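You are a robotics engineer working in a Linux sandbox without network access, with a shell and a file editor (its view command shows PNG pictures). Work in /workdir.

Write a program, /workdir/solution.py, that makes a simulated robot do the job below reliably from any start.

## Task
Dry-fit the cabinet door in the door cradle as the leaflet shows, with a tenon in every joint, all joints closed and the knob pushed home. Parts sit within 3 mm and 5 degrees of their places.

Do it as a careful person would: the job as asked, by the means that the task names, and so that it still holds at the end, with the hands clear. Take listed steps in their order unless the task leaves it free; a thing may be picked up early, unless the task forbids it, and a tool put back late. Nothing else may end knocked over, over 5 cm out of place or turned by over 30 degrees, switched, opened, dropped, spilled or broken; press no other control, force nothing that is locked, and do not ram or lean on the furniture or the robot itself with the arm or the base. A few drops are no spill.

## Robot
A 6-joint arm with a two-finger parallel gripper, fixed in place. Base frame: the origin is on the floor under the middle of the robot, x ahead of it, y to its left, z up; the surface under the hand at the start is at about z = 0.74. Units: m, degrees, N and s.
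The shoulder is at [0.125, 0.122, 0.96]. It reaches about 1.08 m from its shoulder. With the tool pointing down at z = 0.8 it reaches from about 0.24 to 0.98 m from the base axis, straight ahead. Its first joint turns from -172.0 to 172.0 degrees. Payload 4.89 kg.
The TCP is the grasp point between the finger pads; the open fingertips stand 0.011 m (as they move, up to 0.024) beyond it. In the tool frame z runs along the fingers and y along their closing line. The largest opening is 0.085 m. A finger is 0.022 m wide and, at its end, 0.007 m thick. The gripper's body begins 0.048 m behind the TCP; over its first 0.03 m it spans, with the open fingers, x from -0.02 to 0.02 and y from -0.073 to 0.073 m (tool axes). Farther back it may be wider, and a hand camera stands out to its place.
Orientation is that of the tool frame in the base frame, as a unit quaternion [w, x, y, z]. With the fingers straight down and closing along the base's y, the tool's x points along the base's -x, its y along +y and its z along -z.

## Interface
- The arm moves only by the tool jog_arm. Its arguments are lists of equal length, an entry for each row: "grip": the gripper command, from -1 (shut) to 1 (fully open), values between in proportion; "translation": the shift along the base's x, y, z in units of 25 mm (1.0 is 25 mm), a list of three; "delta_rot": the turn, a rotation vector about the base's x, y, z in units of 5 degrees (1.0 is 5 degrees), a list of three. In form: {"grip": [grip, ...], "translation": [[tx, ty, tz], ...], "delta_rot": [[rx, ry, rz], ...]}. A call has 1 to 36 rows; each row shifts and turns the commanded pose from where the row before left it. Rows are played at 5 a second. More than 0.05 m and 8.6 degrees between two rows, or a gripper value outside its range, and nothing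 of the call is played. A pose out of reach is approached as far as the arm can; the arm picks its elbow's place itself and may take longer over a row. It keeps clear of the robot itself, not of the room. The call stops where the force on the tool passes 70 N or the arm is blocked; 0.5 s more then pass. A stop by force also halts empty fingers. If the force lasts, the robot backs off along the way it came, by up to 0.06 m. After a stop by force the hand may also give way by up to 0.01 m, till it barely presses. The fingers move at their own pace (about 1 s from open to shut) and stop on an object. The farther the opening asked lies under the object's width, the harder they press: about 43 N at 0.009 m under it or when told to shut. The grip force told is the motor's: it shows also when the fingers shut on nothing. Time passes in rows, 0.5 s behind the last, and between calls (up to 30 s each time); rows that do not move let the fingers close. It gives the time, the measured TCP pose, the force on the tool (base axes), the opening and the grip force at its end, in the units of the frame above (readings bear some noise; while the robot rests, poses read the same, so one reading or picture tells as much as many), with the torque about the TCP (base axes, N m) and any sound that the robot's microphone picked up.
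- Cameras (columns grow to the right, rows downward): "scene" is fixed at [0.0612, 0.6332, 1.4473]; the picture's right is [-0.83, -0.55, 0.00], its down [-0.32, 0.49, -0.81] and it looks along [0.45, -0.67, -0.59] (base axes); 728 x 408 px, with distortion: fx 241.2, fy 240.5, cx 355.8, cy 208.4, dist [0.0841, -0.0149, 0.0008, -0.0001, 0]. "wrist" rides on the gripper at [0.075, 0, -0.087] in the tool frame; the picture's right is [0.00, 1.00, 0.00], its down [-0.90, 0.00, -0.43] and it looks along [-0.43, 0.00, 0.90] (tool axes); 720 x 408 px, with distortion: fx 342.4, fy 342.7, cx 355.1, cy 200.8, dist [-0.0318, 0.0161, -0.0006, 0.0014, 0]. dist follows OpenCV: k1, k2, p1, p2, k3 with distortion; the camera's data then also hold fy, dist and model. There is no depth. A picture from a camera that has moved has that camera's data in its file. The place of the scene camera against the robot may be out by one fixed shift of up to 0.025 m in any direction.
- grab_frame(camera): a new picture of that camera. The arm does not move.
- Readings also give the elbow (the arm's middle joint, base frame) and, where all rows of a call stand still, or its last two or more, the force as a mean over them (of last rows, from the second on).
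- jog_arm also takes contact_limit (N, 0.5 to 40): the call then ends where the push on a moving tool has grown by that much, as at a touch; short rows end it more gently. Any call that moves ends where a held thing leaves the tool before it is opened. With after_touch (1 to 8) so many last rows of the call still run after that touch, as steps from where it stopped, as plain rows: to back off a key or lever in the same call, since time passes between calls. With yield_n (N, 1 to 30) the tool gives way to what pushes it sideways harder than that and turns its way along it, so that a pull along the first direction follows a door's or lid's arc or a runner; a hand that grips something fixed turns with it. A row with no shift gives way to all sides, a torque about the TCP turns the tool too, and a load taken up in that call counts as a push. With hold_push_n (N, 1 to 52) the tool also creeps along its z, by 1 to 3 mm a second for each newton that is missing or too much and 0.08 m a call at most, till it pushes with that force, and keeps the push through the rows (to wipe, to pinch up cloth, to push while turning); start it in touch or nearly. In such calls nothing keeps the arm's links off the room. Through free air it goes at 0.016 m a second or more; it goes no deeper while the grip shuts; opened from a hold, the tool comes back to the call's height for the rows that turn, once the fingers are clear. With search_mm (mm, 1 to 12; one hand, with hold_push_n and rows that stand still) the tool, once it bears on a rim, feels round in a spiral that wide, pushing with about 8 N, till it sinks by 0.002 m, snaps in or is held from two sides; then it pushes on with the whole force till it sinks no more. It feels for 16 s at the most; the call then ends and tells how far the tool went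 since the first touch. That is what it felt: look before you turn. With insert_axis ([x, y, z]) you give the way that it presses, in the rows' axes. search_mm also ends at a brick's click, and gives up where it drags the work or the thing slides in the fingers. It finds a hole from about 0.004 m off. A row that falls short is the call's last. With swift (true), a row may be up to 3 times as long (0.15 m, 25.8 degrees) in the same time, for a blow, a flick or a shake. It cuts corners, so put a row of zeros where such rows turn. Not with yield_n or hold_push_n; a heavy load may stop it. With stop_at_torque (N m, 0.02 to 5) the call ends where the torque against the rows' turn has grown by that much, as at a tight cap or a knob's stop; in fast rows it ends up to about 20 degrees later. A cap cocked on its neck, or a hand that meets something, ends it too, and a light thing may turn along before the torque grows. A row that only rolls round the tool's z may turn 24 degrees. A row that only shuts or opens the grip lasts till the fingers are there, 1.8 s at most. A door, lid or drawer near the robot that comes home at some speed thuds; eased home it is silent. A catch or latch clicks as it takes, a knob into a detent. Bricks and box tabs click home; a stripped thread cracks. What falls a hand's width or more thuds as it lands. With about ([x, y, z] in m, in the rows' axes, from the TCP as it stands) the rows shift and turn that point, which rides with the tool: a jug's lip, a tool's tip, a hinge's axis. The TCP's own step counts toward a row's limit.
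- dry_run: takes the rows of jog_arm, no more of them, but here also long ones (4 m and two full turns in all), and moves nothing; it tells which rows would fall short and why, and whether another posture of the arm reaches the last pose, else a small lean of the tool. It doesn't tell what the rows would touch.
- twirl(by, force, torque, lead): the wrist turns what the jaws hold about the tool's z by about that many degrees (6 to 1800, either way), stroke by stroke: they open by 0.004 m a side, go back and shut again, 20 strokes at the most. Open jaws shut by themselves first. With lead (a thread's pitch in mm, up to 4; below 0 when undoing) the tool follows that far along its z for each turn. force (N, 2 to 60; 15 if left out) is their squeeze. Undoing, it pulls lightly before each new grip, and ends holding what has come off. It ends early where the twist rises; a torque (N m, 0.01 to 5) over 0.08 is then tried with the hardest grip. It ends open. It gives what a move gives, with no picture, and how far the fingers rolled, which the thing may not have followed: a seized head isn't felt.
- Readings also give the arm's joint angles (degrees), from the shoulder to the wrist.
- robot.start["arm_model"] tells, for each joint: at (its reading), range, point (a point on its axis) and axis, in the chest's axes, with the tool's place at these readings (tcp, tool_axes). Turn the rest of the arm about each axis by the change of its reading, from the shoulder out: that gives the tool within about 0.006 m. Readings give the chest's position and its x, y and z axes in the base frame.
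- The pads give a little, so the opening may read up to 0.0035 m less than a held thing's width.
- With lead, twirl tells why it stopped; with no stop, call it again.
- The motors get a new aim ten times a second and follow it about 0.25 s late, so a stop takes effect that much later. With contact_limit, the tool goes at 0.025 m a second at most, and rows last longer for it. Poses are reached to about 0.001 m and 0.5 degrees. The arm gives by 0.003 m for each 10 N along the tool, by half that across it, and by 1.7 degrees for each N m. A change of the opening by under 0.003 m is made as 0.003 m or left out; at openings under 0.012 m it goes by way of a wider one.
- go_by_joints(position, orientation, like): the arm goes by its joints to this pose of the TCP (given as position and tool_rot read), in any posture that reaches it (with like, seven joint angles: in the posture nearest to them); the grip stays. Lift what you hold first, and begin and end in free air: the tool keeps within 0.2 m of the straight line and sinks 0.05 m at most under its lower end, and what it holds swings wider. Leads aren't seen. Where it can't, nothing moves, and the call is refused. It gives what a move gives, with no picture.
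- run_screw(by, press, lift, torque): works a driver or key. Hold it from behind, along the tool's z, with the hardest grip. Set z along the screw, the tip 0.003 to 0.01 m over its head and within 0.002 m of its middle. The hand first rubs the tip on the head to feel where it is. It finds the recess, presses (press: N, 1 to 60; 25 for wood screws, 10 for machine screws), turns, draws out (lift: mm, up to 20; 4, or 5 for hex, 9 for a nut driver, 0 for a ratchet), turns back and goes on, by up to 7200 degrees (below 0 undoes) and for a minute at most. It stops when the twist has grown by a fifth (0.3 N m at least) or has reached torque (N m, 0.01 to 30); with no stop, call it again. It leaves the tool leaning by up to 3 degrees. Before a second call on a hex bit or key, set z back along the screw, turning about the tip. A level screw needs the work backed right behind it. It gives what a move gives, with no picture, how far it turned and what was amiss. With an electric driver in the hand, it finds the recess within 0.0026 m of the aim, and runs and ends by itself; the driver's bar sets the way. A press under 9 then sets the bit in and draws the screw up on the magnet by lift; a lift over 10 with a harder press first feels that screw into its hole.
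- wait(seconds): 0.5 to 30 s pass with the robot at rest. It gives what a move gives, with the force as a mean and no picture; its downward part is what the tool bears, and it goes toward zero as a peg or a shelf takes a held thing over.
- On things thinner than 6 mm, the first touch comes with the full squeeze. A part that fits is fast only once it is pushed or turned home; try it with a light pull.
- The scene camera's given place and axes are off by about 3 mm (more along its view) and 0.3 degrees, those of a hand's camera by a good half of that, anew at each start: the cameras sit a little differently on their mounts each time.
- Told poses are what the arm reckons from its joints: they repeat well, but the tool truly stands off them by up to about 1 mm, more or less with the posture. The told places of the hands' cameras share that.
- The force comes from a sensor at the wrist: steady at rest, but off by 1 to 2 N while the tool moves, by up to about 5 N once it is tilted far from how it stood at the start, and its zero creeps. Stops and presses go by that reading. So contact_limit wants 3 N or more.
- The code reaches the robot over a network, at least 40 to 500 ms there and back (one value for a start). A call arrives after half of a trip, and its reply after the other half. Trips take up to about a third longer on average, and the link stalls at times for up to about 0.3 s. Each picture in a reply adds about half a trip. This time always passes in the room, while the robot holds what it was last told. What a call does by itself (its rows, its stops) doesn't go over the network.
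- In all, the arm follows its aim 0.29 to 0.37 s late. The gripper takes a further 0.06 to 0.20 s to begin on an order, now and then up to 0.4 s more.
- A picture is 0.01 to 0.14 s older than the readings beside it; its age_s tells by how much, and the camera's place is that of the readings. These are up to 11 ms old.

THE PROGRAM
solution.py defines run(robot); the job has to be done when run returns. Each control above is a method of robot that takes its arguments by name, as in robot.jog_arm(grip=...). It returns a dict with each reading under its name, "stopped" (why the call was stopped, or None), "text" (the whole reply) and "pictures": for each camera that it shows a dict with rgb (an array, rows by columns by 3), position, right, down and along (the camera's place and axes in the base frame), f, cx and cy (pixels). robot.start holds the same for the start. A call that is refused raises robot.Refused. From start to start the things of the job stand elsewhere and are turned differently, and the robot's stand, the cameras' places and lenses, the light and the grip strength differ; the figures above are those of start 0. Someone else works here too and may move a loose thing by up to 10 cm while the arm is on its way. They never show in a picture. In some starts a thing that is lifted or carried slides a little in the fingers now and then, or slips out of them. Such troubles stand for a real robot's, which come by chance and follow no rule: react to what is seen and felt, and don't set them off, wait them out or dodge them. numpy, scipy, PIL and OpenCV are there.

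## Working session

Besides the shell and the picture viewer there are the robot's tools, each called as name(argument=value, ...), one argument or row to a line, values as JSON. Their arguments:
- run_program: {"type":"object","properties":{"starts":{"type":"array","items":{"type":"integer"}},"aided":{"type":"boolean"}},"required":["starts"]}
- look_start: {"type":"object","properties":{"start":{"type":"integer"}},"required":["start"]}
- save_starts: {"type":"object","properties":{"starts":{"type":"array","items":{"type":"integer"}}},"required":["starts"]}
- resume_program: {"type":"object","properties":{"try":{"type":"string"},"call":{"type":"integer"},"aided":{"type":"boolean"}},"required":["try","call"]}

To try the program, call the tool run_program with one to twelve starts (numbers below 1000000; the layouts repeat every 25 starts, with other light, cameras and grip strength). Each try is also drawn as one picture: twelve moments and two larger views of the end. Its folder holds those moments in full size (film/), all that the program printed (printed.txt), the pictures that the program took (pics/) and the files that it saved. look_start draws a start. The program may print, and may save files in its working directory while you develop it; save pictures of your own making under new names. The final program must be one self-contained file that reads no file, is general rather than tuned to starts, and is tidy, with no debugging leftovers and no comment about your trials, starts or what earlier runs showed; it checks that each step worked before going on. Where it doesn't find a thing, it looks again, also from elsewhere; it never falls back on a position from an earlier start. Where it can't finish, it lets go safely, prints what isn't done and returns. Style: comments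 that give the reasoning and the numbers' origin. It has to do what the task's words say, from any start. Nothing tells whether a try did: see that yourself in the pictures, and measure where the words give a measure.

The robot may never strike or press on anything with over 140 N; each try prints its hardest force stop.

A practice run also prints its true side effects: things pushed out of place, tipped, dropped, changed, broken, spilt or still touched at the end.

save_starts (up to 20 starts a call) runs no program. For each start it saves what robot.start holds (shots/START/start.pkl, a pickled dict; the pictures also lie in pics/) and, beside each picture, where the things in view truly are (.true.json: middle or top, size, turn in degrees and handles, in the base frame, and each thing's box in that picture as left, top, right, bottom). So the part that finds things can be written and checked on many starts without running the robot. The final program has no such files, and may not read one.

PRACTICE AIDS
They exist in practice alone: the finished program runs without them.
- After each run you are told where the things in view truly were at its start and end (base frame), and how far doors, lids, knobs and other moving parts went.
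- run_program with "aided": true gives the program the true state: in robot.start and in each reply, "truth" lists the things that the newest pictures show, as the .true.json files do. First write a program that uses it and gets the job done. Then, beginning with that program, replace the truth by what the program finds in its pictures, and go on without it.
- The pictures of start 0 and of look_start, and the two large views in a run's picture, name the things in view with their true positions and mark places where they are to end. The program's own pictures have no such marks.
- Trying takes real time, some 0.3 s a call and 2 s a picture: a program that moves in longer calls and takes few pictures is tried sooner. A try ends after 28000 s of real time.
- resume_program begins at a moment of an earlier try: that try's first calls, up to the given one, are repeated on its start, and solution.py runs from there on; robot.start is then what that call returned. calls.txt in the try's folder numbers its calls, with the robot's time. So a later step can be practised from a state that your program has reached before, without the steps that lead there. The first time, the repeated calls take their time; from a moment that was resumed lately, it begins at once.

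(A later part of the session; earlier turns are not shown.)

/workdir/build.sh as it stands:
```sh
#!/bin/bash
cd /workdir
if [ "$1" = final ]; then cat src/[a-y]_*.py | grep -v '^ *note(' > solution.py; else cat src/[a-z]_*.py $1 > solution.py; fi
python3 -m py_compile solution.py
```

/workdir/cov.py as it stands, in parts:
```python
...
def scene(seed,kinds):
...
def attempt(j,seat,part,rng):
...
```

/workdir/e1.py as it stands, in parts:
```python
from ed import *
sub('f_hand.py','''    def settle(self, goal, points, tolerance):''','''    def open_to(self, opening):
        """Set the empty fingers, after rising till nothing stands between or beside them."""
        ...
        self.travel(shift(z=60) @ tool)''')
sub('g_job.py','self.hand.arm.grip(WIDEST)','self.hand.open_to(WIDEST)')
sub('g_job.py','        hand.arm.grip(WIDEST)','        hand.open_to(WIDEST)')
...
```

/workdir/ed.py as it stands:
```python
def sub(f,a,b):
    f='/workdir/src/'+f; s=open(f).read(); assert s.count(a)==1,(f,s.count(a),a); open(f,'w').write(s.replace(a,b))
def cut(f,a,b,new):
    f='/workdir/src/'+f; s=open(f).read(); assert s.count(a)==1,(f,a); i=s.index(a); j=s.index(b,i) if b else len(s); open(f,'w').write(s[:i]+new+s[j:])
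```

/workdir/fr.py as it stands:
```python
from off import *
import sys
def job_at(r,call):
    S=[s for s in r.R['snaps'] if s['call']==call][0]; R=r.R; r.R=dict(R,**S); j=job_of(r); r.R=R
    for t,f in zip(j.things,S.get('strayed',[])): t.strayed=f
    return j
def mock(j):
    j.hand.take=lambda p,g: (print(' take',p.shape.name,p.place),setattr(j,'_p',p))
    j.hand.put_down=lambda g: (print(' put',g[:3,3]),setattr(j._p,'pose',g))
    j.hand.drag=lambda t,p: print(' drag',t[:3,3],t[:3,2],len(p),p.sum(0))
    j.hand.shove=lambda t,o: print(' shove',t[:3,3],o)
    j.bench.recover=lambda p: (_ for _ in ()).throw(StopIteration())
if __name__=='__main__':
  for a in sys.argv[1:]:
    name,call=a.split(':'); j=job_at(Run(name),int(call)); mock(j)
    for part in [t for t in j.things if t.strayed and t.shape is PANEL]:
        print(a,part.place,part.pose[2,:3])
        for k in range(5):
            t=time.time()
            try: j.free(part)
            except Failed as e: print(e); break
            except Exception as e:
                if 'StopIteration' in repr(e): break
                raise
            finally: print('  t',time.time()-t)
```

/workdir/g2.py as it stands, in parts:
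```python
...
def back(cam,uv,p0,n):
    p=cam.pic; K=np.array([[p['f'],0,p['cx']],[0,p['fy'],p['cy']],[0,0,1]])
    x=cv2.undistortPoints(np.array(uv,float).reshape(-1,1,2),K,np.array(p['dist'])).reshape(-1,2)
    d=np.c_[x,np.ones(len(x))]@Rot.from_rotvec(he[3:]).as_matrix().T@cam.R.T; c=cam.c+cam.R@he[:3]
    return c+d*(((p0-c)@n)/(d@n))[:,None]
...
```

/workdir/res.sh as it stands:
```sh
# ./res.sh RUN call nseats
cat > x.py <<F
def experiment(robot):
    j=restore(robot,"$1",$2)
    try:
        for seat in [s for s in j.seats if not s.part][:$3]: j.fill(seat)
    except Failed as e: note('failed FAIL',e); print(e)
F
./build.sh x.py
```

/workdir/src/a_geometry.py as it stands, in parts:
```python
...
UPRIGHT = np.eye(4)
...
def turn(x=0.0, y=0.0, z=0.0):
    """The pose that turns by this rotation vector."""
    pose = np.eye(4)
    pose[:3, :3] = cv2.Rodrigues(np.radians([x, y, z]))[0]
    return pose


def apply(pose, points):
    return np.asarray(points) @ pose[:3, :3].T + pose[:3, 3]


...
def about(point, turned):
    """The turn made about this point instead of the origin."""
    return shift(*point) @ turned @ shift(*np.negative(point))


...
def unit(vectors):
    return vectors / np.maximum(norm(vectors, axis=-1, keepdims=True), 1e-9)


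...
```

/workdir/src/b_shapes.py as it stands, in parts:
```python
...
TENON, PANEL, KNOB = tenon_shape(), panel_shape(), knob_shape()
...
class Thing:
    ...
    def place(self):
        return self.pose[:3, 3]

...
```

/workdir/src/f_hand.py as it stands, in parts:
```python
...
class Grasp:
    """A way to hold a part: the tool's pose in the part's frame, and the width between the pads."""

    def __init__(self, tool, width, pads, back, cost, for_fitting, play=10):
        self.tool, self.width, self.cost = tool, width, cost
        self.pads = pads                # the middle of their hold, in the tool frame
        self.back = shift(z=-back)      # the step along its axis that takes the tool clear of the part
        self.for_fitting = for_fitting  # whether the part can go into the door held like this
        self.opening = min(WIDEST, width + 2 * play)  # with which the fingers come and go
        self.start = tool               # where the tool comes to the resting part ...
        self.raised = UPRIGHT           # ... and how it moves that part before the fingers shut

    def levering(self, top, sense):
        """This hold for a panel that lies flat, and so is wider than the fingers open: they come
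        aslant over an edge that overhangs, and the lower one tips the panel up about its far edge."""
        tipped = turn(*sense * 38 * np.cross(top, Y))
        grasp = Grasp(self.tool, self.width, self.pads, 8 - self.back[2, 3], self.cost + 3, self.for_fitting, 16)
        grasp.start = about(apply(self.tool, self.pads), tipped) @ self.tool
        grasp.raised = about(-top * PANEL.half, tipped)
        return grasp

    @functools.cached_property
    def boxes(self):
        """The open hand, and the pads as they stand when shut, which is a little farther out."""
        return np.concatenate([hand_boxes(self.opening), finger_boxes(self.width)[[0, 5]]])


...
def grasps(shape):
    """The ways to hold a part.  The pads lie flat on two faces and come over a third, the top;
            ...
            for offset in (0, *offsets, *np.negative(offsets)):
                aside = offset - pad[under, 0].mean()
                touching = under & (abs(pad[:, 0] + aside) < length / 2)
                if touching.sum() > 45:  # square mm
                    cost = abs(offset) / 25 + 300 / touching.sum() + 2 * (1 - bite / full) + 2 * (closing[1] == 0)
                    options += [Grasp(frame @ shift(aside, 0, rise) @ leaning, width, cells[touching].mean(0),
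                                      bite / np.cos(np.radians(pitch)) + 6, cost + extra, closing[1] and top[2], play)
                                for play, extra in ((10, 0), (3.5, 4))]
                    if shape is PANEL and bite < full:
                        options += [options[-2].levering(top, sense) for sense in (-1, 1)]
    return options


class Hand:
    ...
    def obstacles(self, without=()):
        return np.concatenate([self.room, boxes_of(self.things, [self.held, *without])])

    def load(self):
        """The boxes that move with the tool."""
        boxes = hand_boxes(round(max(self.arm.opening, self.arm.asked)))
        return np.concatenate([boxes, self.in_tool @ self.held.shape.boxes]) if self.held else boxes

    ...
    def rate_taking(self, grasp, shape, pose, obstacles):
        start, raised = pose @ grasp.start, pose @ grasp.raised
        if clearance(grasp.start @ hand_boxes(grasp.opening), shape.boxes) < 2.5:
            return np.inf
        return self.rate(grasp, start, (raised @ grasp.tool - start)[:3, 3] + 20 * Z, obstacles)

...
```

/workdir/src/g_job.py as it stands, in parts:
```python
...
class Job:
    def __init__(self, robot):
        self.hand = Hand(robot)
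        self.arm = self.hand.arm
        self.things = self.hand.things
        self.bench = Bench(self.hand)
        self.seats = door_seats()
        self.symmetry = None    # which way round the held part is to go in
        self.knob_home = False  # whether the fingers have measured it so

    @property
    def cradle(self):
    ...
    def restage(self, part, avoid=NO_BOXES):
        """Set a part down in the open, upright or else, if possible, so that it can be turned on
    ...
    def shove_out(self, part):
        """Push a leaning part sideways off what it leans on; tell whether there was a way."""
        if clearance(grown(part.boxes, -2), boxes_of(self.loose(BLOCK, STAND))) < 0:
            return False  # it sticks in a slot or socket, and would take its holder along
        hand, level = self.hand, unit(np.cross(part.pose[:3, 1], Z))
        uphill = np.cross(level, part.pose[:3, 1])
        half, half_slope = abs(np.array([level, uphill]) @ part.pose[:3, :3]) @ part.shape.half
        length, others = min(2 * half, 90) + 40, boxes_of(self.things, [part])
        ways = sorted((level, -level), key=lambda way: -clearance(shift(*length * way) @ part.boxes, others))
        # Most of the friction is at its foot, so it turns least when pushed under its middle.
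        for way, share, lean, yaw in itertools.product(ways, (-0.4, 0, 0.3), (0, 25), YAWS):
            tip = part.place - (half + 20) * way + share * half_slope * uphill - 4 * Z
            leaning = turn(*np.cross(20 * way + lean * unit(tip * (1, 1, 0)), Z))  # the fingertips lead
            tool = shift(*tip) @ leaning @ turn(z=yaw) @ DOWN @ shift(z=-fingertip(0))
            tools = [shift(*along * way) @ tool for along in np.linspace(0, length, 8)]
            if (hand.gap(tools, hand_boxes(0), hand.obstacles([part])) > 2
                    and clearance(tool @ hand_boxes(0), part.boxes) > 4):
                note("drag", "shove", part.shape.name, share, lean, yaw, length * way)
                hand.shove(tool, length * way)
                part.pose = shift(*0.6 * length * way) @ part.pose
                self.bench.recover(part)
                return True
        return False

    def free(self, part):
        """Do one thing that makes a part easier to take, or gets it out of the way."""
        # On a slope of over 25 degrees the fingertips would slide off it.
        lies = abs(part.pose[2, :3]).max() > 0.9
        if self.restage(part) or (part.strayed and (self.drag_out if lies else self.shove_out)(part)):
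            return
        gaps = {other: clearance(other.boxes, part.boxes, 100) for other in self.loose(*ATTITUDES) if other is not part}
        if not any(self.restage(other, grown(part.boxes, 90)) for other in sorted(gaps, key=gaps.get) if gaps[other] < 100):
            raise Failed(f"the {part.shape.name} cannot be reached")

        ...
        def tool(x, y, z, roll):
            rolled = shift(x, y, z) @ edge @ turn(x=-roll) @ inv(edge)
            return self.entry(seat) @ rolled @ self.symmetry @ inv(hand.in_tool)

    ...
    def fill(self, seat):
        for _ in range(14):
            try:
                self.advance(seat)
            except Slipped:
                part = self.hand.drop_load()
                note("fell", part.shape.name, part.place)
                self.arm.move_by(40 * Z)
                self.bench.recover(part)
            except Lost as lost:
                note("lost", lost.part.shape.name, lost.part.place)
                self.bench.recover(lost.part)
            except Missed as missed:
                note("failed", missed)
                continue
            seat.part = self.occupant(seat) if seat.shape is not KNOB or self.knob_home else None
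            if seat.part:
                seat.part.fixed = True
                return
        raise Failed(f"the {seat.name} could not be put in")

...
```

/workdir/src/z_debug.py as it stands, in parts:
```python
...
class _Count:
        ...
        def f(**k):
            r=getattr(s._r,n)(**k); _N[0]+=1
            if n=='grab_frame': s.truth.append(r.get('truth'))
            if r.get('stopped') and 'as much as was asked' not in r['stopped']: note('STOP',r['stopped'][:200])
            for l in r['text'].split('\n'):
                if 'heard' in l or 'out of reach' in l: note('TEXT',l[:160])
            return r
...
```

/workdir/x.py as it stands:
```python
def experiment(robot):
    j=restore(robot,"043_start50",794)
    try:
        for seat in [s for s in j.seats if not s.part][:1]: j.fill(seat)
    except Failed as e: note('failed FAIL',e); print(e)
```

```bash
cd /workdir; python3 - <<'E'
from ed import *
sub('g_job.py','''        hand, level = self.hand, unit(np.cross(part.pose[:3, 1], Z))
        uphill = np.cross(level, part.pose[:3, 1])
''','''        face = part.pose[:3, 1 if abs(part.pose[2, 1]) > 0.1 else 0]
        hand, level = self.hand, unit(np.cross(face, Z))
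        uphill = np.cross(level, face)
''')
sub('g_job.py','''        # On a slope of over 25 degrees the fingertips would slide off it.
        lies = abs(part.pose[2, :3]).max() > 0.9
        if self.restage(part) or (part.strayed and (self.drag_out if lies else self.shove_out)(part)):
            return
''','''        if self.restage(part):
            return
        # On a slope the fingertips may slide, and over 25 degrees they will; a level part has no side to be pushed.
        tilt = np.degrees(np.arccos(min(1, abs(part.pose[2, :3]).max())))
        remedies = [self.shove_out] * int(tilt > 4) + [self.drag_out] * int(tilt < 25)
        for remedy in sorted(remedies * part.strayed, key=lambda remedy: (part, remedy) == self.last_remedy):
            if remedy(part):
                self.last_remedy = part, remedy
                return
''')
sub('g_job.py','''        self.knob_home = False  # whether the fingers have measured it so
''','''        self.knob_home = False  # whether the fingers have measured it so
        self.last_remedy = None  # (part, method) with which a stray part was last shifted
''')
sub('g_job.py','for _ in range(14):','for _ in range(20):')
E
./res.sh 046_start50 1030 1; grep -n "^ *[0-9]* plan" runs/046_start50/log.txt | head; python3 - <<'E'
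import pickle
R=pickle.load(open('/workdir/runs/046_start50/rec.pkl','rb')); print([s['call'] for s in R['snaps']])
E
head -3 runs/046_start50/calls.txt; tail -2 runs/046_start50/calls.txt; cat runs/046_start50/log.txt | head -3
```

```text
1:796 plan last panel inf None
10:845 plan last panel inf None
19:896 plan last panel inf None
28:943 plan last panel inf None
33:971 plan last panel 2.13 [0.00 -51.00 6.00 0.00]
42:1030 plan last panel inf None
52:1076 plan last panel inf None
61:1123 plan last panel inf None
71:1168 plan last panel inf None
81:1213 plan last panel inf None
[796, 845, 896, 943, 971, 1030, 1076, 1123, 1168, 1213, 1259, 1305, 1350, 1398]
1 1.0 s jog_arm
2 6.0 s jog_arm
3 7.3 s jog_arm
1423 2584.6 s jog_arm
1424 2586.7 s jog_arm
796 plan last panel inf None
796 drag panel inf 0 6 180 10 [80.00 0.06 0.00]
821 holder [711.51 201.93 809.99] 0.25
```

resume_program(
  try="046_start50",
  call=1030,
  aided=true,
)

```text
start 50: the program ran to its end; ended at 2103 s after 188 calls; force stops 0; side effects: none; picture: runs/047_start50/film.png
truly, at the start (base frame, m): plain door stile middle [0.817, -0.089, 0.762], turned 100.0 degrees; bored door stile middle [0.524, -0.125, 0.762], turned 96.0 degrees; door end rail middle [0.55, 0.08, 0.795], turned 67.0 degrees; beech tenon middle [0.706, -0.358, 0.772], turned -71.0 degrees; beech tenon middle [0.779, -0.401, 0.772], turned -71.0 degrees; twin-grooved rail middle [0.551, 0.352, 0.795], turned -156.0 degrees; beech tenon middle [0.727, -0.419, 0.772], turned -71.0 degrees; beech tenon middle [0.811, -0.323, 0.772], turned -71.0 degrees; door end rail middle [0.893, 0.206, 0.795], turned -136.0 degrees; beech tenon middle [0.758, -0.34, 0.772], turned -71.0 degrees; beech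 tenon middle [0.831, -0.383, 0.772], turned -71.0 degrees; walnut door panel middle [0.71, 0.2, 0.81], turned -90.0 degrees; walnut door panel middle [0.77, 0.2, 0.81], turned -90.0 degrees; walnut door knob middle [0.607, -0.161, 0.76], turned 156.0 degrees; rail stand middle [0.65, 0.2, 0.752], turned -90.0 degrees
truly, at the end (base frame, m): plain door stile middle [0.71, -0.101, 0.774], turned 90.0 degrees; bored door stile middle [0.524, -0.125, 0.762], turned 96.0 degrees; door end rail middle [0.711, 0.027, 0.852], turned -90.0 degrees; beech tenon middle [0.779, -0.401, 0.772], turned -71.0 degrees; twin-grooved rail middle [0.71, -0.101, 0.852], turned 89.0 degrees; beech tenon middle [0.811, -0.323, 0.772], turned -71.0 degrees; door end rail middle [0.71, -0.228, 0.852], turned 91.0 degrees; beech tenon middle [0.831, -0.383, 0.772], turned -71.0 degrees; walnut door panel middle [0.71, -0.037, 0.851], turned -90.0 degrees; walnut door panel middle [0.71, -0.165, 0.851], turned 90.0 degrees; walnut door knob middle [0.607, -0.161, 0.76], turned 156.0 degrees; cabinet door leaflet middle [1.001, -0.071, 0.873], turned -94.0 degrees; tenon block middle [0.74, -0.38, 0.752], turned -71.0 degrees; rail stand middle [0.65, 0.2, 0.752], turned -90.0 degrees
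cpu 22 MB 307 seats 9
```

```bash
cd /workdir; python3 logs.py 047 | cut -c1-900; grep -v probe runs/047_start50/log.txt | cut -c1-150 | head -50
```

```text
50 |lp! <drag shove panel -0.40 0 0 [0.79 130.00 -0.00]@1032> <found 833,310,743 up -0.0 -1.0 0.0 s0.73 @1078>|lp! <drag panel inf 0 0 0 40 [-375.61 49.71 -0.00]@1078> <found 462,358,743 up 0.0 1.0 -0.0 s0.76 @1126>|lp H(-5,14,-2) hhd0
1032 plan last panel inf None
1032 drag shove panel -0.40 0 0 [0.79 130.00 -0.00]
1058 holder [710.23 198.65 809.94] 0.16
1058 holder [767.93 200.70 809.83] 0.22
1058 hunt 1.61
1058 guess [833.11 310.06 742.63] [-0.00 1.00 0.00]
1078 hunt 1.69
1078 make_out [318.57 362.21]
1078 found panel [833.27 310.16 743.41] [-0.00 -1.00 0.00] 0.73
1078 plan last panel inf None
1078 drag panel inf 0 0 0 40 [-375.61 49.71 -0.00]
1106 holder [707.38 200.75 809.97] 0.20
1106 holder [768.51 200.95 810.00] 0.19
1106 hunt 0.92
1106 guess [460.04 357.69 742.14] [0.00 1.00 -0.05]
1126 hunt 0.89
1126 make_out [265.48 308.79]
1126 found panel [461.69 357.93 743.07] [0.00 1.00 -0.00] 0.76
1126 plan last panel 13.37 [-15.00 -34.96 6.00 3.24]
1158 grip 6.00 6.00 [0.64 -1.16 -0.46]
1163 hold 0.62 0.91 [-4.60 -1.61 13.74] [2.07 -1.51 -0.09]
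1179 hold 0.84 0.84 [0.09 0.04 -0.13] [-0.05 -0.02 0.11]
1195 hold 0.76 0.76 [0.05 -0.05 -0.24] [-0.05 -0.02 0.14]
1210 down 0.37 [-1.00 -0.60 2.30] True
1218 check 0.86 [0.61 -0.04 0.62] [0.01 0.02 0.05]
```

```bash
cd /workdir; python3 - <<'E'
import glob,re
for d in sorted(glob.glob('runs/0[2-4]*')):
    try: L=open(d+'/log.txt').read().split('\n')
    except: continue
    flat=False
    for i,l in enumerate(L):
        w=l.split()
        if len(w)<3: continue
        if w[1]=='found' and w[2]=='panel':
            v=[float(x) for x in re.findall(r'-?\d+\.\d+',l)]; flat=abs(v[4])>0.85; f=l
        if flat and w[1]=='grip' and abs(float(w[3])-6)<.1:
            print(d[5:],f[:60],'|',L[i-1][:60],'|',l[:40],'|',L[i+1][:70]); flat=False
E
```

```text
035_start34 411 found panel [463.25 503.29 743.20] [0.00 1.00 0.00] 0.76 | 411 found panel [463.25 503.29 743.20] [0.00 1.00 0.00] 0.76 | 428 grip 6.30 6.00 [0.12 -1.25 0.21] | 433 hold 0.69 0.89 [-3.21 -0.03 15.42] [0.05 -0.18 -0.00]
038_start25 432 found panel [728.30 83.79 771.35] [0.00 -0.88 -0.47] 0.6 | 432 found panel [728.30 83.79 771.35] [0.00 -0.88 -0.47] 0.6 | 452 grip 6.10 6.00 [-1.07 -0.18 -0.76] | 458 hold 0.50 0.75 [-3.60 -0.40 13.81] [0.24 1.90 -0.56]
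038_start36 884 found panel [558.30 476.65 743.34] [0.00 1.00 -0.00] 0.8 | 884 found panel [558.30 476.65 743.34] [0.00 1.00 -0.00] 0.8 | 902 grip 6.00 6.00 [0.93 -0.94 -0.04] | 907 hold 0.36 0.61 [-5.71 0.05 6.13] [0.15 -5.77 -0.05]
046_start50 943 found panel [459.86 367.30 743.03] [-0.00 1.00 0.00] 0.8 | 943 park panel 0.00 [769.60 200.94 810.00] [0.00 0.00 -1.00] | 962 grip 6.00 6.00 [0.39 1.31 -0.98] | 968 hold 0.50 0.59 [0.60 -0.16 10.66] [0.13 -0.46 0.19]
046_start50 1398 found panel [458.95 366.28 743.26] [0.00 1.00 -0.00] 0. | 1398 park panel 0.00 [759.76 228.77 809.33] [0.00 0.00 1.00] | 1415 grip 6.40 6.00 [-0.87 -1.53 -0.38] | 1421 hold 0.57 0.71 [-4.73 0.16 -3.54] [0.02 -5.61 0.00]
047_start50 1126 found panel [461.69 357.93 743.07] [0.00 1.00 -0.00] 0. | 1126 plan last panel 13.37 [-15.00 -34.96 6.00 3.24] | 1158 grip 6.00 6.00 [0.64 -1.16 -0.46] | 1163 hold 0.62 0.91 [-4.60 -1.61 13.74] [2.07 -1.51 -0.09]
```

```bash
cd /workdir; cat cov.sh; cat cov.py; tail -5 cov_p.txt | cut -c1-250; cat gym.py; cat inj.py
```

```text
export OMP_NUM_THREADS=1 OPENBLAS_NUM_THREADS=1
timeout 560 python3 cov.py "$1" panel > cov_p.txt 2>&1 &
timeout 560 python3 cov.py "$2" rail,tenon,stile,knob > cov_r.txt 2>&1; wait
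cut -d' ' -f2 cov_p.txt | sort | uniq -c;  cut -d' ' -f2 cov_r.txt | sort | uniq -c; grep -hv OK cov_p.txt cov_r.txt | cut -c1-170
# planner coverage for dropped parts: python3 cov.py seed n shapes
from fr import *
from scipy.optimize import minimize
RUNS=[os.path.basename(d) for d in sorted(glob.glob('runs/0*')) if os.path.basename(d)[:3] in('030','031','042','043') and os.path.exists(d+'/rec.pkl')]
def settle(part,things,rng):
    rel=Relief([t for t in things if t is not part]); pts=np.vstack(part.shape.bodies)[::7] if part.shape is KNOB else np.vstack([box_edges(part.shape.boxes[0],3)[:,:3],(np.mgrid[-1:1:9j,-1:1:2j,-1:1:9j].reshape(3,-1).T*part.shape.half)])
    p=rel.drop(part.pose[None],pts)[0]
    for sc in (8,5,3,2,1,0.5,0.25):
        for _ in range(3):
            c=np.array([p]+[nudged(p,np.r_[rng.normal(size=2)*sc/3,0,rng.normal(size=2)*sc,0]) for _ in range(60)]); c=rel.drop(c,pts); p=c[(c[:,2,3]+0.25*norm(c[:,:2,3]-p[:2,3],axis=1)).argmin()]
    up=p[:3,abs(p[2,:3]).argmax()]
    if abs(up[2])>0.998 and part.shape is not KNOB: p=rel.drop(nudged(p,np.r_[0,0,0,righting(up*np.sign(up[2]))])[None],pts)[0]
    part.pose=p
def scene(seed,kinds):
    rng=np.random.default_rng(seed)
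    while True:
        r=Run(RUNS[rng.integers(len(RUNS))]); k=rng.integers(14)
        S=[s for s in r.R['snaps'] if sum(i is not None for i in s['seats'])==k]
        if not S: continue
        j=job_at(r,S[0]['call']); seat=j.seats[k]
        if seat.shape.name.split()[-1] in kinds and not any(t.strayed for t in j.things): break
    L=j.loose(seat.shape); part=L[rng.integers(len(L))]; home=j.cradle.pose@seat.pose
    share=rng.uniform(0,1)*(rng.random()>0.4); xy=part.place[:2]+share*(home[:2,3]-part.place[:2])+rng.normal(size=2)*35
    att=turn(y=72) if part.shape is KNOB else turn(x=90)
    part.pose=shift(*xy,800)@turn(z=rng.uniform(0,360))@att; part.strayed=True; settle(part,j.things,rng)
    return j,seat,part,rng,r
def attempt(j,seat,part,rng):
    acts=[]; st={}
    def take(p,g): st['p']=p
    def put(g): st['p'].pose=g; acts.append('put'+('' if st['p'] is part else ':'+st['p'].shape.name[-4:]))
    j.hand.take=take; j.hand.put_down=put
    j.hand.drag=lambda t,p,*a: acts.append('drag%d'%len(p)); j.hand.shove=lambda t,o: acts.append('shove')
    def rec(p):
        if p.shape is not KNOB and not (p.shape is PANEL and p.place[2]<TABLE+5): settle(p,j.things,rng)
    j.bench.recover=rec; j.sight=lambda *a:None; j.hand.open_to=lambda o:None; j.bench.face_bore=lambda s:None
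    for n in range(9):
        try:
            if j.fetch(seat): return 'OK',acts
        except Failed as e: return 'FAIL',acts
    return 'LOOP',acts
if __name__=='__main__':
    seeds=eval(sys.argv[1])
    for seed in seeds:
        j,seat,part,rng,r=scene(seed,sys.argv[2].split(',')); p0=part.pose; t=time.time()
        res,acts=attempt(j,seat,part,rng)
        print(seed,res,r.d[-11:],seat.name,p0[:3,3].round(),apply(inv(bench_frame(j.cradle)),p0[:3,3])[:2].round(),'tilt %.0f'%np.degrees(np.arccos(min(1,abs(p0[2,:3]).max()))),acts,'%.0fs'%(time.time()-t),flush=True)
95 OK 042_start29 first panel [794. 321. 787.] [-371.   35.] tilt 25 [] 0s
96 OK 031_start52 first panel [865. 160. 893.] [-211.    5.] tilt 20 [] 0s
97 OK 031_start50 first panel [743. 170. 838.] [-269.   33.] tilt 47 [] 1s
98 OK 042_start29 first panel [843. 266. 811.] [-316.   83.] tilt 15 [] 1s
99 OK 031_start52 first panel [874.  93. 896.] [-143.   14.] tilt 11 [] 1s


def gyms(robot,shapes,**k):
    j=Job(robot); j.bench.find_everything()
    for n,shape in enumerate(shapes):
        try: gym(robot,[shape],j,seed=n,**k)
        except Failed as e:
            note('failed FAIL',e,[f.name for f in _tb.extract_tb(e.__traceback__)][-3:])
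            if j.hand.held: return
            for t in j.things: t.strayed=False
def gym(robot,shapes,j=None,drop0=True,lo=0.1,hi=0.55,seed=0):
    if j is None: j=Job(robot); j.bench.find_everything()
    hand=j.hand
    rng=np.random.default_rng(int(abs(j.cradle.place[1])*1000+1000*robot.start['pictures']['wrist']['f'])%2**31+seed)
    for n,shape in enumerate(shapes):
        seat=[s for s in j.seats if s.shape is shape][0]; home=j.cradle.pose@seat.pose
        goals=[home@s for s in shape.symmetries]; way=-(seat.depth+20)*j.along(*seat.way)
        def best():
            ps=[(not p.strayed,*hand.plan(p,goals,way,True),p) for p in j.loose(shape)]
            return min(ps,key=lambda t:t[:2])
        note('plan gym',shape.name,0.0); drop=drop0 or n>0
        for k in range(7):
            _SNAPS.append(_snap(j))
            try:
                _,cost,grasp,goal,part=best()
                if grasp is None: j.free(part); continue
                hand.take(part,grasp)
                if drop:
                    drop=False; _ARMED[0]=rng.uniform(lo,hi); hand.travel(shift(*way)@shift(z=20)@goal@inv(hand.in_tool))
                hand.travel(shift(*way)@shift(z=20)@goal@inv(hand.in_tool)); hand.check_hold(); note('failed READY',k)
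                if shape is PANEL: src=[g for g in j.resting_places(part,NO_BOXES)[0][0] if Posture(g@inv(hand.in_tool)).possible and (g@inv(hand.in_tool))[2,2]<-0.3][0]
                else: src=hand.source
                hand.put_down(src); part.strayed=False; break
            except Slipped:
                part=hand.drop_load(); note('fell',part.shape.name,part.place); j.arm.move_by(40*Z); j.bench.recover(part)
            except Lost as lost:
                note('lost',lost.part.shape.name,lost.part.place); j.bench.recover(lost.part)
        else: note('failed GIVEUP'); return
_R=[]
def INJECT(job,seat):
    if not _R: _R.append(np.random.default_rng(int(abs(job.cradle.place[1])*1000)))
    u,share=_R[0].random(2)
    p={TENON:0.25*('upper' in seat.name),PANEL:0.25,END_RAIL:0.3,TWIN_RAIL:0.3,PLAIN_STILE:0.0,BORED_STILE:0.5,KNOB:0.0}[seat.shape]
    return 0.25+0.65*share if u<p else None
```

```bash
cd /workdir; python3 - <<'E'
from ed import *
cut('f_hand.py','    def levering(self, top, sense):','    @functools.cached_property','''    def levering(self, top, sense, bite):
        """This hold for a panel that lies flat, and so is wider than the fingers open: they come
        aslant over an edge that overhangs, and the lower one tips the panel up about its far edge.
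        That loses some 13 mm of the bite, so a deep one is worth more here."""
        tipped = turn(*sense * 38 * np.cross(top, Y))
        grasp = Grasp(self.tool, self.width, self.pads, 8 - self.back[2, 3], self.cost + 50 / (bite - 13),
                      self.for_fitting, 11 + bite / 4.5)
        grasp.start = about(apply(self.tool, self.pads), tipped) @ self.tool
        grasp.raised = about(-top * PANEL.half, tipped)
        return grasp

''')
sub('f_hand.py','''                    if shape is PANEL and bite < full:
                        options += [options[-2].levering(top, sense) for sense in (-1, 1)]''','''                    if shape is PANEL:
                        options += [options[-2].levering(top, sense, bite) for sense in (-1, 1)]''')
E
./build.sh; sed -i "s/    def take(p,g): st\['p'\]=p/    def take(p,g):\n        st['p']=p\n        if g.raised is not UPRIGHT: acts.append('lever%d'%g.opening)/; s/            if j.fetch(seat): return 'OK',acts/            if j.fetch(seat): return 'OK',acts/" cov.py; bash cov.sh "range(60)" "range(120)"; grep lever cov_p.txt | grep -o "lever[0-9]*" | sort | uniq -c
```

```text
      2 FAIL
     58 OK
      1 FAIL
    119 OK
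29 FAIL 031_start53 first panel [939. 299. 767.] [-349.   79.] tilt 0 [] 1s
57 FAIL 031_start53 first panel [858. 166. 762.] [-216.   -2.] tilt 18 ['shove', 'drag2'] 8s
107 FAIL 031_start50 first upper tenon [ 737. -157.  759.] [57. 27.] tilt 22 ['put:knob'] 9s
     16 lever37
     18 lever42
      8 lever48
```

```bash
cd /workdir; grep lever37 cov_p.txt | cut -c1-150 | head -8; cat > t1.py <<'E'
from cov import *
for seed in [int(l.split()[0]) for l in open('cov_p.txt') if 'lever37' in l][:8]:
    j,seat,part,rng,r=scene(seed,['panel'])
    plan0=j.hand.plan
    def plan(part,goals,approach,for_fitting,start=None):
        res=plan0(part,goals,approach,for_fitting,start)
        if res[1] and res[1].raised is not UPRIGHT:
            g=res[1]; obs=j.hand.obstacles([part])
            print(seed,'fit',for_fitting,'cost %.1f'%res[0],part.place.round(),'hd %.0f'%np.degrees(np.arctan2(part.pose[1,2],part.pose[0,2])),'open',round(g.opening),'top',g.tool[:3,3].round(), 'pitch',g.tool[:3,2].round(2))
            for o in (42,48):
                G=[x for x in grasps(PANEL) if x.raised is not UPRIGHT and round(x.opening)==o and (part.pose@x.start)[2,2]<-0.37]
                ok=[x for x in G if j.hand.rate_taking(x,PANEL,part.pose,obs)<np.inf]
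                print('    ',o,len(G),len(ok),sum(bool(x.for_fitting) for x in ok))
        return res
    j.hand.plan=plan
    attempt(j,seat,part,rng)
E
python3 t1.py
```

```text
2 OK 031_start58 last panel [940. 310. 764.] [-359.  130.] tilt 16 ['shove', 'lever37', 'put'] 2s
4 OK 042_start29 last panel [845.  76. 760.] [-126.   86.] tilt 21 ['lever37', 'put'] 1s
7 OK 042_start29 first panel [691. -26. 772.] [-24. -69.] tilt 28 ['lever37', 'put'] 1s
11 OK 031_start52 first panel [867. 278. 767.] [-328.    7.] tilt 0 ['lever37', 'put'] 1s
20 OK 031_start53 first panel [838. 259. 767.] [-308.  -22.] tilt 0 ['lever37'] 0s
26 OK 042_start29 first panel [901. 251. 769.] [-301.  141.] tilt 15 ['lever37', 'put'] 1s
27 OK 031_start59 last panel [709. 254. 767.] [-253.   -0.] tilt 0 ['lever37', 'put'] 1s
35 OK 031_start59 last panel [745. 241. 776.] [-241.   35.] tilt 0 ['lever37'] 0s
2 fit False cost 20.6 [952. 233. 759.] hd 147 open 37 top [50.  0. 58.] pitch [-0.61  0.   -0.79]
     42 264 0 0
     48 264 0 0
4 fit False cost 20.1 [845.  76. 760.] hd 107 open 37 top [ 40.   0. -68.] pitch [-0.38  0.    0.92]
     42 222 0 0
     48 222 0 0
7 fit False cost 23.3 [691. -26. 772.] hd -12 open 37 top [-53.   0.   6.] pitch [ 0.87  0.   -0.5 ]
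     42 210 4 0
     48 210 0 0
11 fit False cost 43.2 [867. 278. 767.] hd 92 open 37 top [37.  0. 67.] pitch [-0.13  0.   -0.99]
     42 360 0 0
     48 360 0 0
20 fit True cost 20.0 [838. 259. 767.] hd 72 open 37 top [  2.   0. -67.] pitch [-0.13  0.    0.99]
     42 360 0 0
     48 360 0 0
26 fit False cost 29.5 [901. 251. 769.] hd 35 open 37 top [-53.   0. -56.] pitch [0.87 0.   0.5 ]
     42 282 1 0
     48 282 0 0
27 fit False cost 20.5 [709. 254. 767.] hd 67 open 37 top [ 39.   0. -68.] pitch [-0.26  0.    0.97]
     42 360 0 0
     48 360 0 0
35 fit True cost 17.8 [745. 241. 776.] hd 30 open 37 top [  0.   0. -66.] pitch [-0.  0.  1.]
     42 360 3 0
     48 360 0 0
```

run_program(
  starts=[75,76,77,78],
  aided=true,
)

```text
start 75: the program ran to its end; ended at 1371 s after 844 calls; force stops 0; side effects: none; picture: runs/048_start75/film.png
truly, at the start (base frame, m): plain door stile middle [0.817, -0.089, 0.762], turned 100.0 degrees; bored door stile middle [0.524, -0.125, 0.762], turned 96.0 degrees; door end rail middle [0.55, 0.08, 0.795], turned 67.0 degrees; beech tenon middle [0.706, -0.358, 0.772], turned -71.0 degrees; beech tenon middle [0.779, -0.401, 0.772], turned -71.0 degrees; twin-grooved rail middle [0.551, 0.352, 0.795], turned -156.0 degrees; beech tenon middle [0.727, -0.419, 0.772], turned -71.0 degrees; beech tenon middle [0.81, -0.323, 0.772], turned -71.0 degrees; door end rail middle [0.893, 0.206, 0.795], turned -136.0 degrees; beech tenon middle [0.758, -0.341, 0.772], turned -71.0 degrees; beech tenon middle [0.831, -0.384, 0.772], turned -71.0 degrees; walnut door panel middle [0.71, 0.2, 0.81], turned -90.0 degrees; walnut door panel middle [0.77, 0.2, 0.81], turned -90.0 degrees; walnut door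 knob middle [0.607, -0.161, 0.76], turned 156.0 degrees
truly, at the end (base frame, m): plain door stile middle [0.71, -0.1, 0.774], turned 90.0 degrees; bored door stile middle [0.524, -0.125, 0.762], turned 96.0 degrees; door end rail middle [0.71, 0.027, 0.852], turned -90.0 degrees; beech tenon middle [0.779, -0.401, 0.772], turned -71.0 degrees; twin-grooved rail middle [0.71, -0.1, 0.852], turned 90.0 degrees; beech tenon middle [0.81, -0.323, 0.772], turned -71.0 degrees; door end rail middle [0.71, -0.227, 0.852], turned 89.0 degrees; beech tenon middle [0.831, -0.384, 0.772], turned -71.0 degrees; walnut door panel middle [0.71, -0.036, 0.851], turned -90.0 degrees; walnut door panel middle [0.695, -0.052, 0.811], turned -90.0 degrees; walnut door knob middle [0.607, -0.161, 0.76], turned 156.0 degrees
Stopped: the panel is lost.  Not in place: last panel, first upper tenon, middle upper tenon, last upper tenon, bored stile, knob
cpu 151 MB 553 seats 8

start 76: the program ran to its end; ended at 864 s after 596 calls; force stops 0; side effects: none; picture: runs/048_start76/film.png
truly, at the start (base frame, m): plain door stile middle [0.738, -0.229, 0.762], turned -90.0 degrees; bored door stile middle [0.46, -0.276, 0.762], turned -102.0 degrees; door end rail middle [0.657, 0.015, 0.795], turned -173.0 degrees; beech tenon middle [0.654, -0.509, 0.772], turned -116.0 degrees; beech tenon middle [0.675, -0.59, 0.772], turned -116.0 degrees; twin-grooved rail middle [0.555, -0.144, 0.795], turned -124.0 degrees; beech tenon middle [0.626, -0.566, 0.772], turned -116.0 degrees; beech tenon middle [0.753, -0.557, 0.772], turned -116.0 degrees; door end rail middle [0.795, -0.172, 0.795], turned -115.0 degrees; beech tenon middle [0.703, -0.533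, 0.772], turned -116.0 degrees; beech tenon middle [0.725, -0.615, 0.772], turned -116.0 degrees; walnut door panel middle [0.684, 0.128, 0.81], turned -84.0 degrees; walnut door panel middle [0.744, 0.134, 0.81], turned -84.0 degrees; walnut door knob middle [0.567, -0.313, 0.76], turned 148.0 degrees; tenon block middle [0.662, -0.549, 0.752], turned -116.0 degrees
truly, at the end (base frame, m): plain door stile middle [0.66, -0.2, 0.774], turned -90.0 degrees; bored door stile middle [0.46, -0.276, 0.762], turned -102.0 degrees; door end rail middle [0.657, 0.015, 0.795], turned -173.0 degrees; beech tenon middle [0.659, -0.074, 0.796], turned 90.0 degrees; beech tenon middle [0.675, -0.59, 0.772], turned -116.0 degrees; twin-grooved rail middle [0.555, -0.144, 0.795], turned -124.0 degrees; beech tenon middle [0.626, -0.566, 0.772], turned -116.0 degrees; beech tenon middle [0.753, -0.557, 0.772], turned -116.0 degrees; door end rail middle [0.795, -0.172, 0.795], turned -115.0 degrees; beech tenon middle [0.703, -0.533, 0.772], turned -116.0 degrees; beech tenon middle [0.725, -0.615, 0.772], turned -116.0 degrees; walnut door panel middle [0.684, 0.128, 0.81], turned -84.0 degrees; walnut door panel middle [0.744, 0.134, 0.81], turned -84.0 degrees; walnut door knob middle [0.567, -0.313, 0.76], turned 148.0 degrees; rail stand middle [0.625, 0.121, 0.752], turned -84.0 degrees
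Stopped: the tenon is lost.  Not in place: first lower tenon, middle lower tenon, last lower tenon, first rail, middle rail, last rail, first panel, last panel, first upper tenon, middle upper tenon, last upper tenon, bored stile, knob
cpu 144 MB 547 seats 1

start 77: the program ran to its end; ended at 1318 s after 944 calls; force stops 0; side effects: none; picture: runs/048_start77/film.png
truly, at the start (base frame, m): plain door stile middle [0.749, -0.058, 0.762], turned -90.0 degrees; bored door stile middle [0.651, 0.016, 0.762], turned 83.0 degrees; door end rail middle [0.74, 0.379, 0.795], turned 167.0 degrees; beech tenon middle [0.817, -0.295, 0.772], turned -112.0 degrees; beech tenon middle [0.845, -0.375, 0.772], turned -112.0 degrees; twin-grooved rail middle [0.754, 0.152, 0.795], turned 167.0 degrees; beech tenon middle [0.794, -0.355, 0.772], turned -112.0 degrees; beech tenon middle [0.92, -0.336, 0.772], turned -112.0 degrees; door end rail middle [0.617, 0.214, 0.795], turned -20.0 degrees; beech tenon middle [0.868, -0.315, 0.772], turned -112.0 degrees; beech tenon middle [0.896, -0.395, 0.772], turned -112.0 degrees; walnut door panel middle [0.86, 0.25, 0.81], turned -90.0 degrees; walnut door panel middle [0.92, 0.25, 0.81], turned -90.0 degrees; walnut door knob middle [0.652, -0.285, 0.76], turned 52.0 degrees; rail stand middle [0.8, 0.25, 0.752], turned -90.0 degrees
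truly, at the end (base frame, m): plain door stile middle [0.86, -0.05, 0.774], turned -90.0 degrees; bored door stile middle [0.69, 0.422, 0.762], turned 150.0 degrees; door end rail middle [0.86, -0.178, 0.852], turned 91.0 degrees; twin-grooved rail middle [0.86, -0.05, 0.852], turned 90.0 degrees; beech tenon middle [0.998, -0.495, 0.744], turned -49.0 degrees; door end rail middle [0.86, 0.076, 0.852], turned -91.0 degrees; beech tenon middle [0.86, 0.076, 0.906], turned -91.0 degrees; beech tenon middle [0.896, -0.395, 0.772], turned -112.0 degrees; walnut door panel middle [0.86, 0.013, 0.851], turned -90.0 degrees; walnut door panel middle [0.86, -0.114, 0.851], turned -90.0 degrees; walnut door knob middle [0.652, -0.285, 0.76], turned 52.0 degrees
Stopped: the tenon cannot be reached.  Not in place: middle upper tenon, last upper tenon, bored stile, knob
cpu 65 MB 350 seats 10

start 78: the program ran to its end; ended at 5287 s after 3077 calls; force stops 0; side effects: none; picture: runs/048_start78/film.png
truly, at the start (base frame, m): plain door stile middle [0.785, -0.103, 0.762], turned -86.0 degrees; bored door stile middle [0.642, -0.149, 0.762], turned -91.0 degrees; door end rail middle [0.765, 0.369, 0.795], turned -97.0 degrees; beech tenon middle [0.767, -0.369, 0.772], turned -75.0 degrees; beech tenon middle [0.837, -0.417, 0.772], turned -75.0 degrees; twin-grooved rail middle [0.971, 0.379, 0.795], turned -109.0 degrees; beech tenon middle [0.783, -0.431, 0.772], turned -75.0 degrees; beech tenon middle [0.873, -0.341, 0.772], turned -75.0 degrees; door end rail middle [0.679, 0.068, 0.795], turned -9.0 degrees; beech tenon middle [0.82, -0.355, 0.772], turned -75.0 degrees; beech tenon middle [0.89, -0.403, 0.772], turned -75.0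 degrees; walnut door panel middle [0.869, 0.293, 0.81], turned -83.0 degrees; walnut door panel middle [0.929, 0.301, 0.81], turned -83.0 degrees; walnut door knob middle [0.723, -0.231, 0.76], turned 120.0 degrees; rail stand middle [0.81, 0.286, 0.752], turned -83.0 degrees
truly, at the end (base frame, m): plain door stile middle [0.861, -0.05, 0.774], turned -90.0 degrees; bored door stile middle [0.862, -0.05, 0.929], turned 90.0 degrees; door end rail middle [0.861, -0.176, 0.852], turned 90.0 degrees; twin-grooved rail middle [0.861, -0.05, 0.852], turned -90.0 degrees; door end rail middle [0.861, 0.078, 0.852], turned -90.0 degrees; walnut door panel middle [0.861, 0.014, 0.851], turned -90.0 degrees; walnut door panel middle [0.861, -0.113, 0.851], turned -90.0 degrees; walnut door knob middle [0.642, -0.245, 0.76], turned 48.0 degrees
Stopped: the knob could not be put in.  Not in place: knob
cpu 100 MB 490 seats 13
```

```bash
cd /workdir; grep -c INJECT solution.py; python3 logs.py 048 | cut -c1-1500
```

```text
2
75 |ps hd1|flt hd0|mlt hd-0|llt hd0|fr SLIP@354 <fell@354> <found 536,144,774 up 0.0 -1.0 0.0 s0.65 @391>|fr! <park c0 up 0 0 -1> h|fr hd-1|mr hd-0|lr hd2|fp hd-0|lp SLIP@685 <fell@685> <found 695,-52,811 up -1.0 0.0 0.2 s0.35 @722> <found 707,202,824 up 0.0 0.0 1.0 s0.18 @779> <failed left the fingers")@843>
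76 |ps hd1|flt SLIP@211 <fell@211>|flt SLIP@257 <fell@257> <found 623,-434,744 up 0.0 1.0 -0.0 s0.50 @294>|flt! <park c0 up 0 1 0> h|flt! <park c0 up 0 0 1> h|flt h SLIP@403 <fell@403> <found 744,120,774 up -1.0 0.2 -0.1 s0.18 @441> <found 682,138,778 up -0.9 -0.1 0.4 s0.15 @497> <failed left the fingers")@594>
77 |ps hd1|flt hd-0|mlt hd2|llt hd0|fr hd-1|mr hd-1|lr hd-1|fp <fell@540> SLIP@541 <found 726,-6,743 up 0.0 1.0 0.0 s0.86 @578>|fp! <park c0 up 0 0 1> H(0,5,0)|fp! <drag panel inf 0 0 0 14 [-117.71 -0.08 -0.08]@620> <found 610,-5,743 up 0.0 1.0 0.0 s0.83 @665>|fp H(7,13,1) d1|lp hd0|fut SLIP@813 <fell@813>|fut hd0|mut! <park c0 up 0 0 1> <fell@905> <found 998,-495,745 up -0.0 -1.0 -0.0 s0.68 @942>|mut! <failed seat)@942>
78 |ps hd1|flt hd-0|mlt hd-0|llt hd-0|fr H(-3,20,3) d-0|mr H(0,3,2) d0|lr hd-0|fp hd4 hd4 hd4 hd4 hd3 hd3 hd3 h <failed the first panel sticks 4 mm short of home@592> hh h|fp hd1|lp hd0|fut hd-0|mut hd0|lut hd-1|bs hd-0|k h ppppppppppppppppppppppppppppppppppppppppppppppppp <failed the knob does not go in@1166> h|k h ppppppppppppppppppppppppppppppppppppppppppppppppp <failed the knob does not go in@1369> h|k H(2,-4,-0) ppppppppppppppppppppppppppppppppppppppppppppppppp <failed the knob does not go in@1566> SLIP@1567 <fell@1567> <found 654,-237,751 up -0.9 0.0 0.3 s0.70 @1606>|k SLIP@1641 <fell@1641> <found 646,-245,760 up 0.0 0.0 1.0 s0.89 @1678>|k h ppppppppppppppppppppppppppppppppppppppppppppppppp <failed the knob does not go in@1865> H(-0,1,-3)|k h ppppppppppppppppppppppppppppppppppppppppppppppppp <failed the knob does not go in@2067> h|k h ppppppppppppppppppppppppppppppppppppppppppppppppp <failed the knob does not go in@2263> h|k h ppppppppppppppppppppppppppppppppppppppppppppppppp <failed the knob does not go in@2466> h|k h ppppppppppppppppppppppppppppppppppppppppppppppppp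 <failed the knob does not go in@2665> h|k h ppppppppppppppppppppppppppppppppppppppppppppppppp <failed the knob does not go in@2866> h|k h ppppppppppppppppppppppppppppppppppppppppppppppppp <failed the knob does not go in@3063> <failed Traceback (most recent call last):@3063> h
```

```bash
cd /workdir; grep -E "ink|bore |mount" runs/048_start78/log.txt | cut -c1-150; awk '$1>=930 && $1<=1166' runs/048_start78/log.txt | grep -v probe | cut -c1-150 | head -64; grep -E " ink| bore " runs/042_start*/log.txt | cut -c1-100
```

```text
62 mount [0.80 -0.44 -5.39] [0.10 0.08 -0.03]
100 mount [0.68 -0.97 -5.19] [0.04 0.08 -0.04]
100 ink [0.38 7.66]
895 bore [-0.02 -0.01]
939 grip 20.00 20.00 [-0.18 -0.03 -0.65]
946 hold 0.95 0.96 [-0.05 0.18 0.85] [0.00 -0.22 0.11]
961 down -0.25 [-0.10 0.00 1.20] True
977 check 0.84 [0.06 -0.24 0.16] [-0.11 -0.14 -0.12]
977 plan knob 9.81 [-30.00 -23.00 27.60 8.00]
1007 grip 27.50 27.60 [-0.03 0.15 -0.69]
1012 hold 0.73 0.76 [0.29 0.15 -0.47] [0.02 -0.06 -0.01]
1021 peg [0.02 2.57 0.29] rocked 3.04 depth -0.47 [-0.79 -0.00 0.78] 0.90
1024 peg [-0.18 2.87 0.09] rocked 3.34 depth -0.47 [-0.23 -0.00 0.36] 0.89
1027 peg [-0.38 3.07 0.79] rocked 3.46 depth -0.39 [-0.01 -0.00 0.73] 0.90
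1030 peg [-0.48 3.07 -0.21] rocked 3.55 depth -0.48 [0.12 -0.00 1.05] 0.89
1033 peg [0.02 3.37 0.39] rocked 3.80 depth -0.43 [-0.03 -0.00 0.36] 0.90
1036 peg [-1.48 2.57 0.29] rocked 2.98 depth -0.41 [-0.28 -0.00 0.06] 0.90
1039 peg [-0.18 2.97 -0.41] rocked 3.49 depth -0.52 [-0.38 -0.00 0.21] 0.89
1042 peg [0.52 2.87 0.29] rocked 3.37 depth -0.50 [0.24 -0.00 -0.08] 0.89
1045 peg [0.02 2.87 0.99] rocked 3.33 depth -0.46 [0.44 -0.00 0.69] 0.90
1048 peg [-0.28 3.27 0.89] rocked 3.74 depth -0.47 [-0.23 -0.00 0.64] 0.89
1051 peg [-1.38 2.67 0.89] rocked 3.14 depth -0.47 [0.20 -0.00 0.36] 0.90
1054 peg [-1.58 2.97 0.78] rocked 3.43 depth -0.46 [-0.16 -0.00 0.28] 0.89
1057 peg [-1.48 2.87 -0.42] rocked 3.35 depth -0.48 [-0.08 -0.00 0.03] 0.90
1060 peg [-0.98 2.47 -1.41] rocked 3.06 depth -0.59 [0.08 -0.00 0.26] 0.88
1063 peg [0.12 3.27 -0.51] rocked 3.80 depth -0.53 [-0.60 -0.00 0.90] 0.88
1066 peg [-0.38 3.27 -0.51] rocked 3.84 depth -0.57 [0.05 -0.00 0.16] 0.89
1069 peg [-0.58 2.67 -0.41] rocked 3.27 depth -0.60 [0.34 -0.00 0.54] 0.89
1072 peg [0.22 2.77 -0.61] rocked 3.33 depth -0.56 [0.10 -0.00 0.42] 0.89
1075 peg [0.92 2.77 0.39] rocked 3.40 depth -0.63 [0.19 -0.00 0.46] 0.89
1078 peg [0.22 3.37 0.39] rocked 3.98 depth -0.60 [0.01 -0.00 0.56] 0.89
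1081 peg [-0.28 2.97 0.19] rocked 3.60 depth -0.62 [-0.19 -0.00 0.91] 0.90
1084 peg [-0.88 3.07 0.39] rocked 3.59 depth -0.51 [0.18 -0.00 0.74] 0.89
1087 peg [-1.48 2.77 0.38] rocked 3.30 depth -0.53 [-0.05 -0.00 0.62] 0.89
1090 peg [-0.78 2.47 -0.71] rocked 3.10 depth -0.63 [-0.82 -0.00 0.31] 0.89
1093 peg [-0.18 2.87 -1.41] rocked 3.58 depth -0.71 [-0.14 -0.00 0.39] 0.87
1096 peg [0.02 3.07 -1.61] rocked 3.76 depth -0.69 [0.09 -0.00 0.05] 0.88
1099 peg [0.32 3.17 -0.71] rocked 3.79 depth -0.62 [-0.52 -0.00 0.30] 0.89
1102 peg [1.12 3.07 -0.91] rocked 3.70 depth -0.62 [-0.40 -0.00 0.21] 0.87
1105 peg [1.92 2.97 0.19] rocked 3.69 depth -0.71 [0.26 -0.00 0.40] 0.89
1108 peg [0.92 2.87 1.19] rocked 3.55 depth -0.68 [-0.34 -0.00 0.82] 0.89
1111 peg [0.12 3.37 0.99] rocked 4.01 depth -0.64 [-0.22 -0.00 0.62] 0.89
1114 peg [0.02 2.57 2.09] rocked 3.26 depth -0.68 [0.02 -0.00 0.55] 0.89
1117 peg [-0.98 2.67 0.89] rocked 3.35 depth -0.67 [-0.44 -0.00 0.80] 0.89
1120 peg [-1.48 2.47 0.89] rocked 3.13 depth -0.66 [0.32 -0.00 0.18] 0.89
1123 peg [-1.78 2.87 0.68] rocked 3.48 depth -0.60 [0.12 -0.00 0.36] 0.89
1126 peg [-1.88 3.37 -0.52] rocked 3.97 depth -0.60 [-0.03 -0.00 1.08] 0.90
1129 peg [-1.98 3.07 -0.42] rocked 3.69 depth -0.62 [-0.14 -0.00 0.86] 0.90
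1132 peg [-2.38 2.87 0.58] rocked 3.55 depth -0.68 [0.21 -0.00 1.33] 0.89
1135 peg [-2.18 3.07 0.38] rocked 3.73 depth -0.66 [-0.47 -0.00 1.04] 0.89
1138 peg [-2.68 3.27 0.88] rocked 3.92 depth -0.65 [-0.65 -0.00 0.49] 0.89
1141 peg [-2.78 3.37 1.08] rocked 4.13 depth -0.76 [-0.92 -0.00 0.52] 0.89
1144 peg [-3.08 2.77 0.98] rocked 3.55 depth -0.78 [-0.18 -0.00 0.64] 0.89
1147 peg [-3.78 3.27 1.38] rocked 3.87 depth -0.60 [-0.39 -0.00 0.98] 0.89
1150 peg [-3.88 2.97 1.48] rocked 3.62 depth -0.64 [-0.16 -0.00 0.07] 0.90
1153 peg [-4.38 3.27 1.68] rocked 3.95 depth -0.68 [0.39 -0.00 0.56] 0.90
1156 peg [-3.58 2.87 1.58] rocked 3.56 depth -0.69 [-0.11 -0.00 0.64] 0.89
1159 peg [-3.08 2.97 1.58] rocked 3.73 depth -0.76 [-0.30 -0.00 0.90] 0.90
1162 peg [-3.68 3.37 2.28] rocked 4.01 depth -0.64 [0.29 -0.00 0.47] 0.89
1165 peg [-3.78 3.37 2.78] rocked 4.04 depth -0.66 [-0.54 -0.00 0.34] 0.89
1166 failed the knob does not go in
runs/042_start29/log.txt:101 ink [0.39 13.81]
runs/042_start29/log.txt:824 bore [0.19 -0.01]
runs/042_start36/log.txt:102 ink [0.31 7.54]
runs/042_start36/log.txt:921 bore [0.14 0.00]
runs/042_start57/log.txt:101 ink [0.39 14.07]
runs/042_start57/log.txt:1029 bore [0.18 0.01]
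runs/042_start60/log.txt:102 ink [0.40 15.26]
runs/042_start60/log.txt:904 bore [0.72 -0.01]
```

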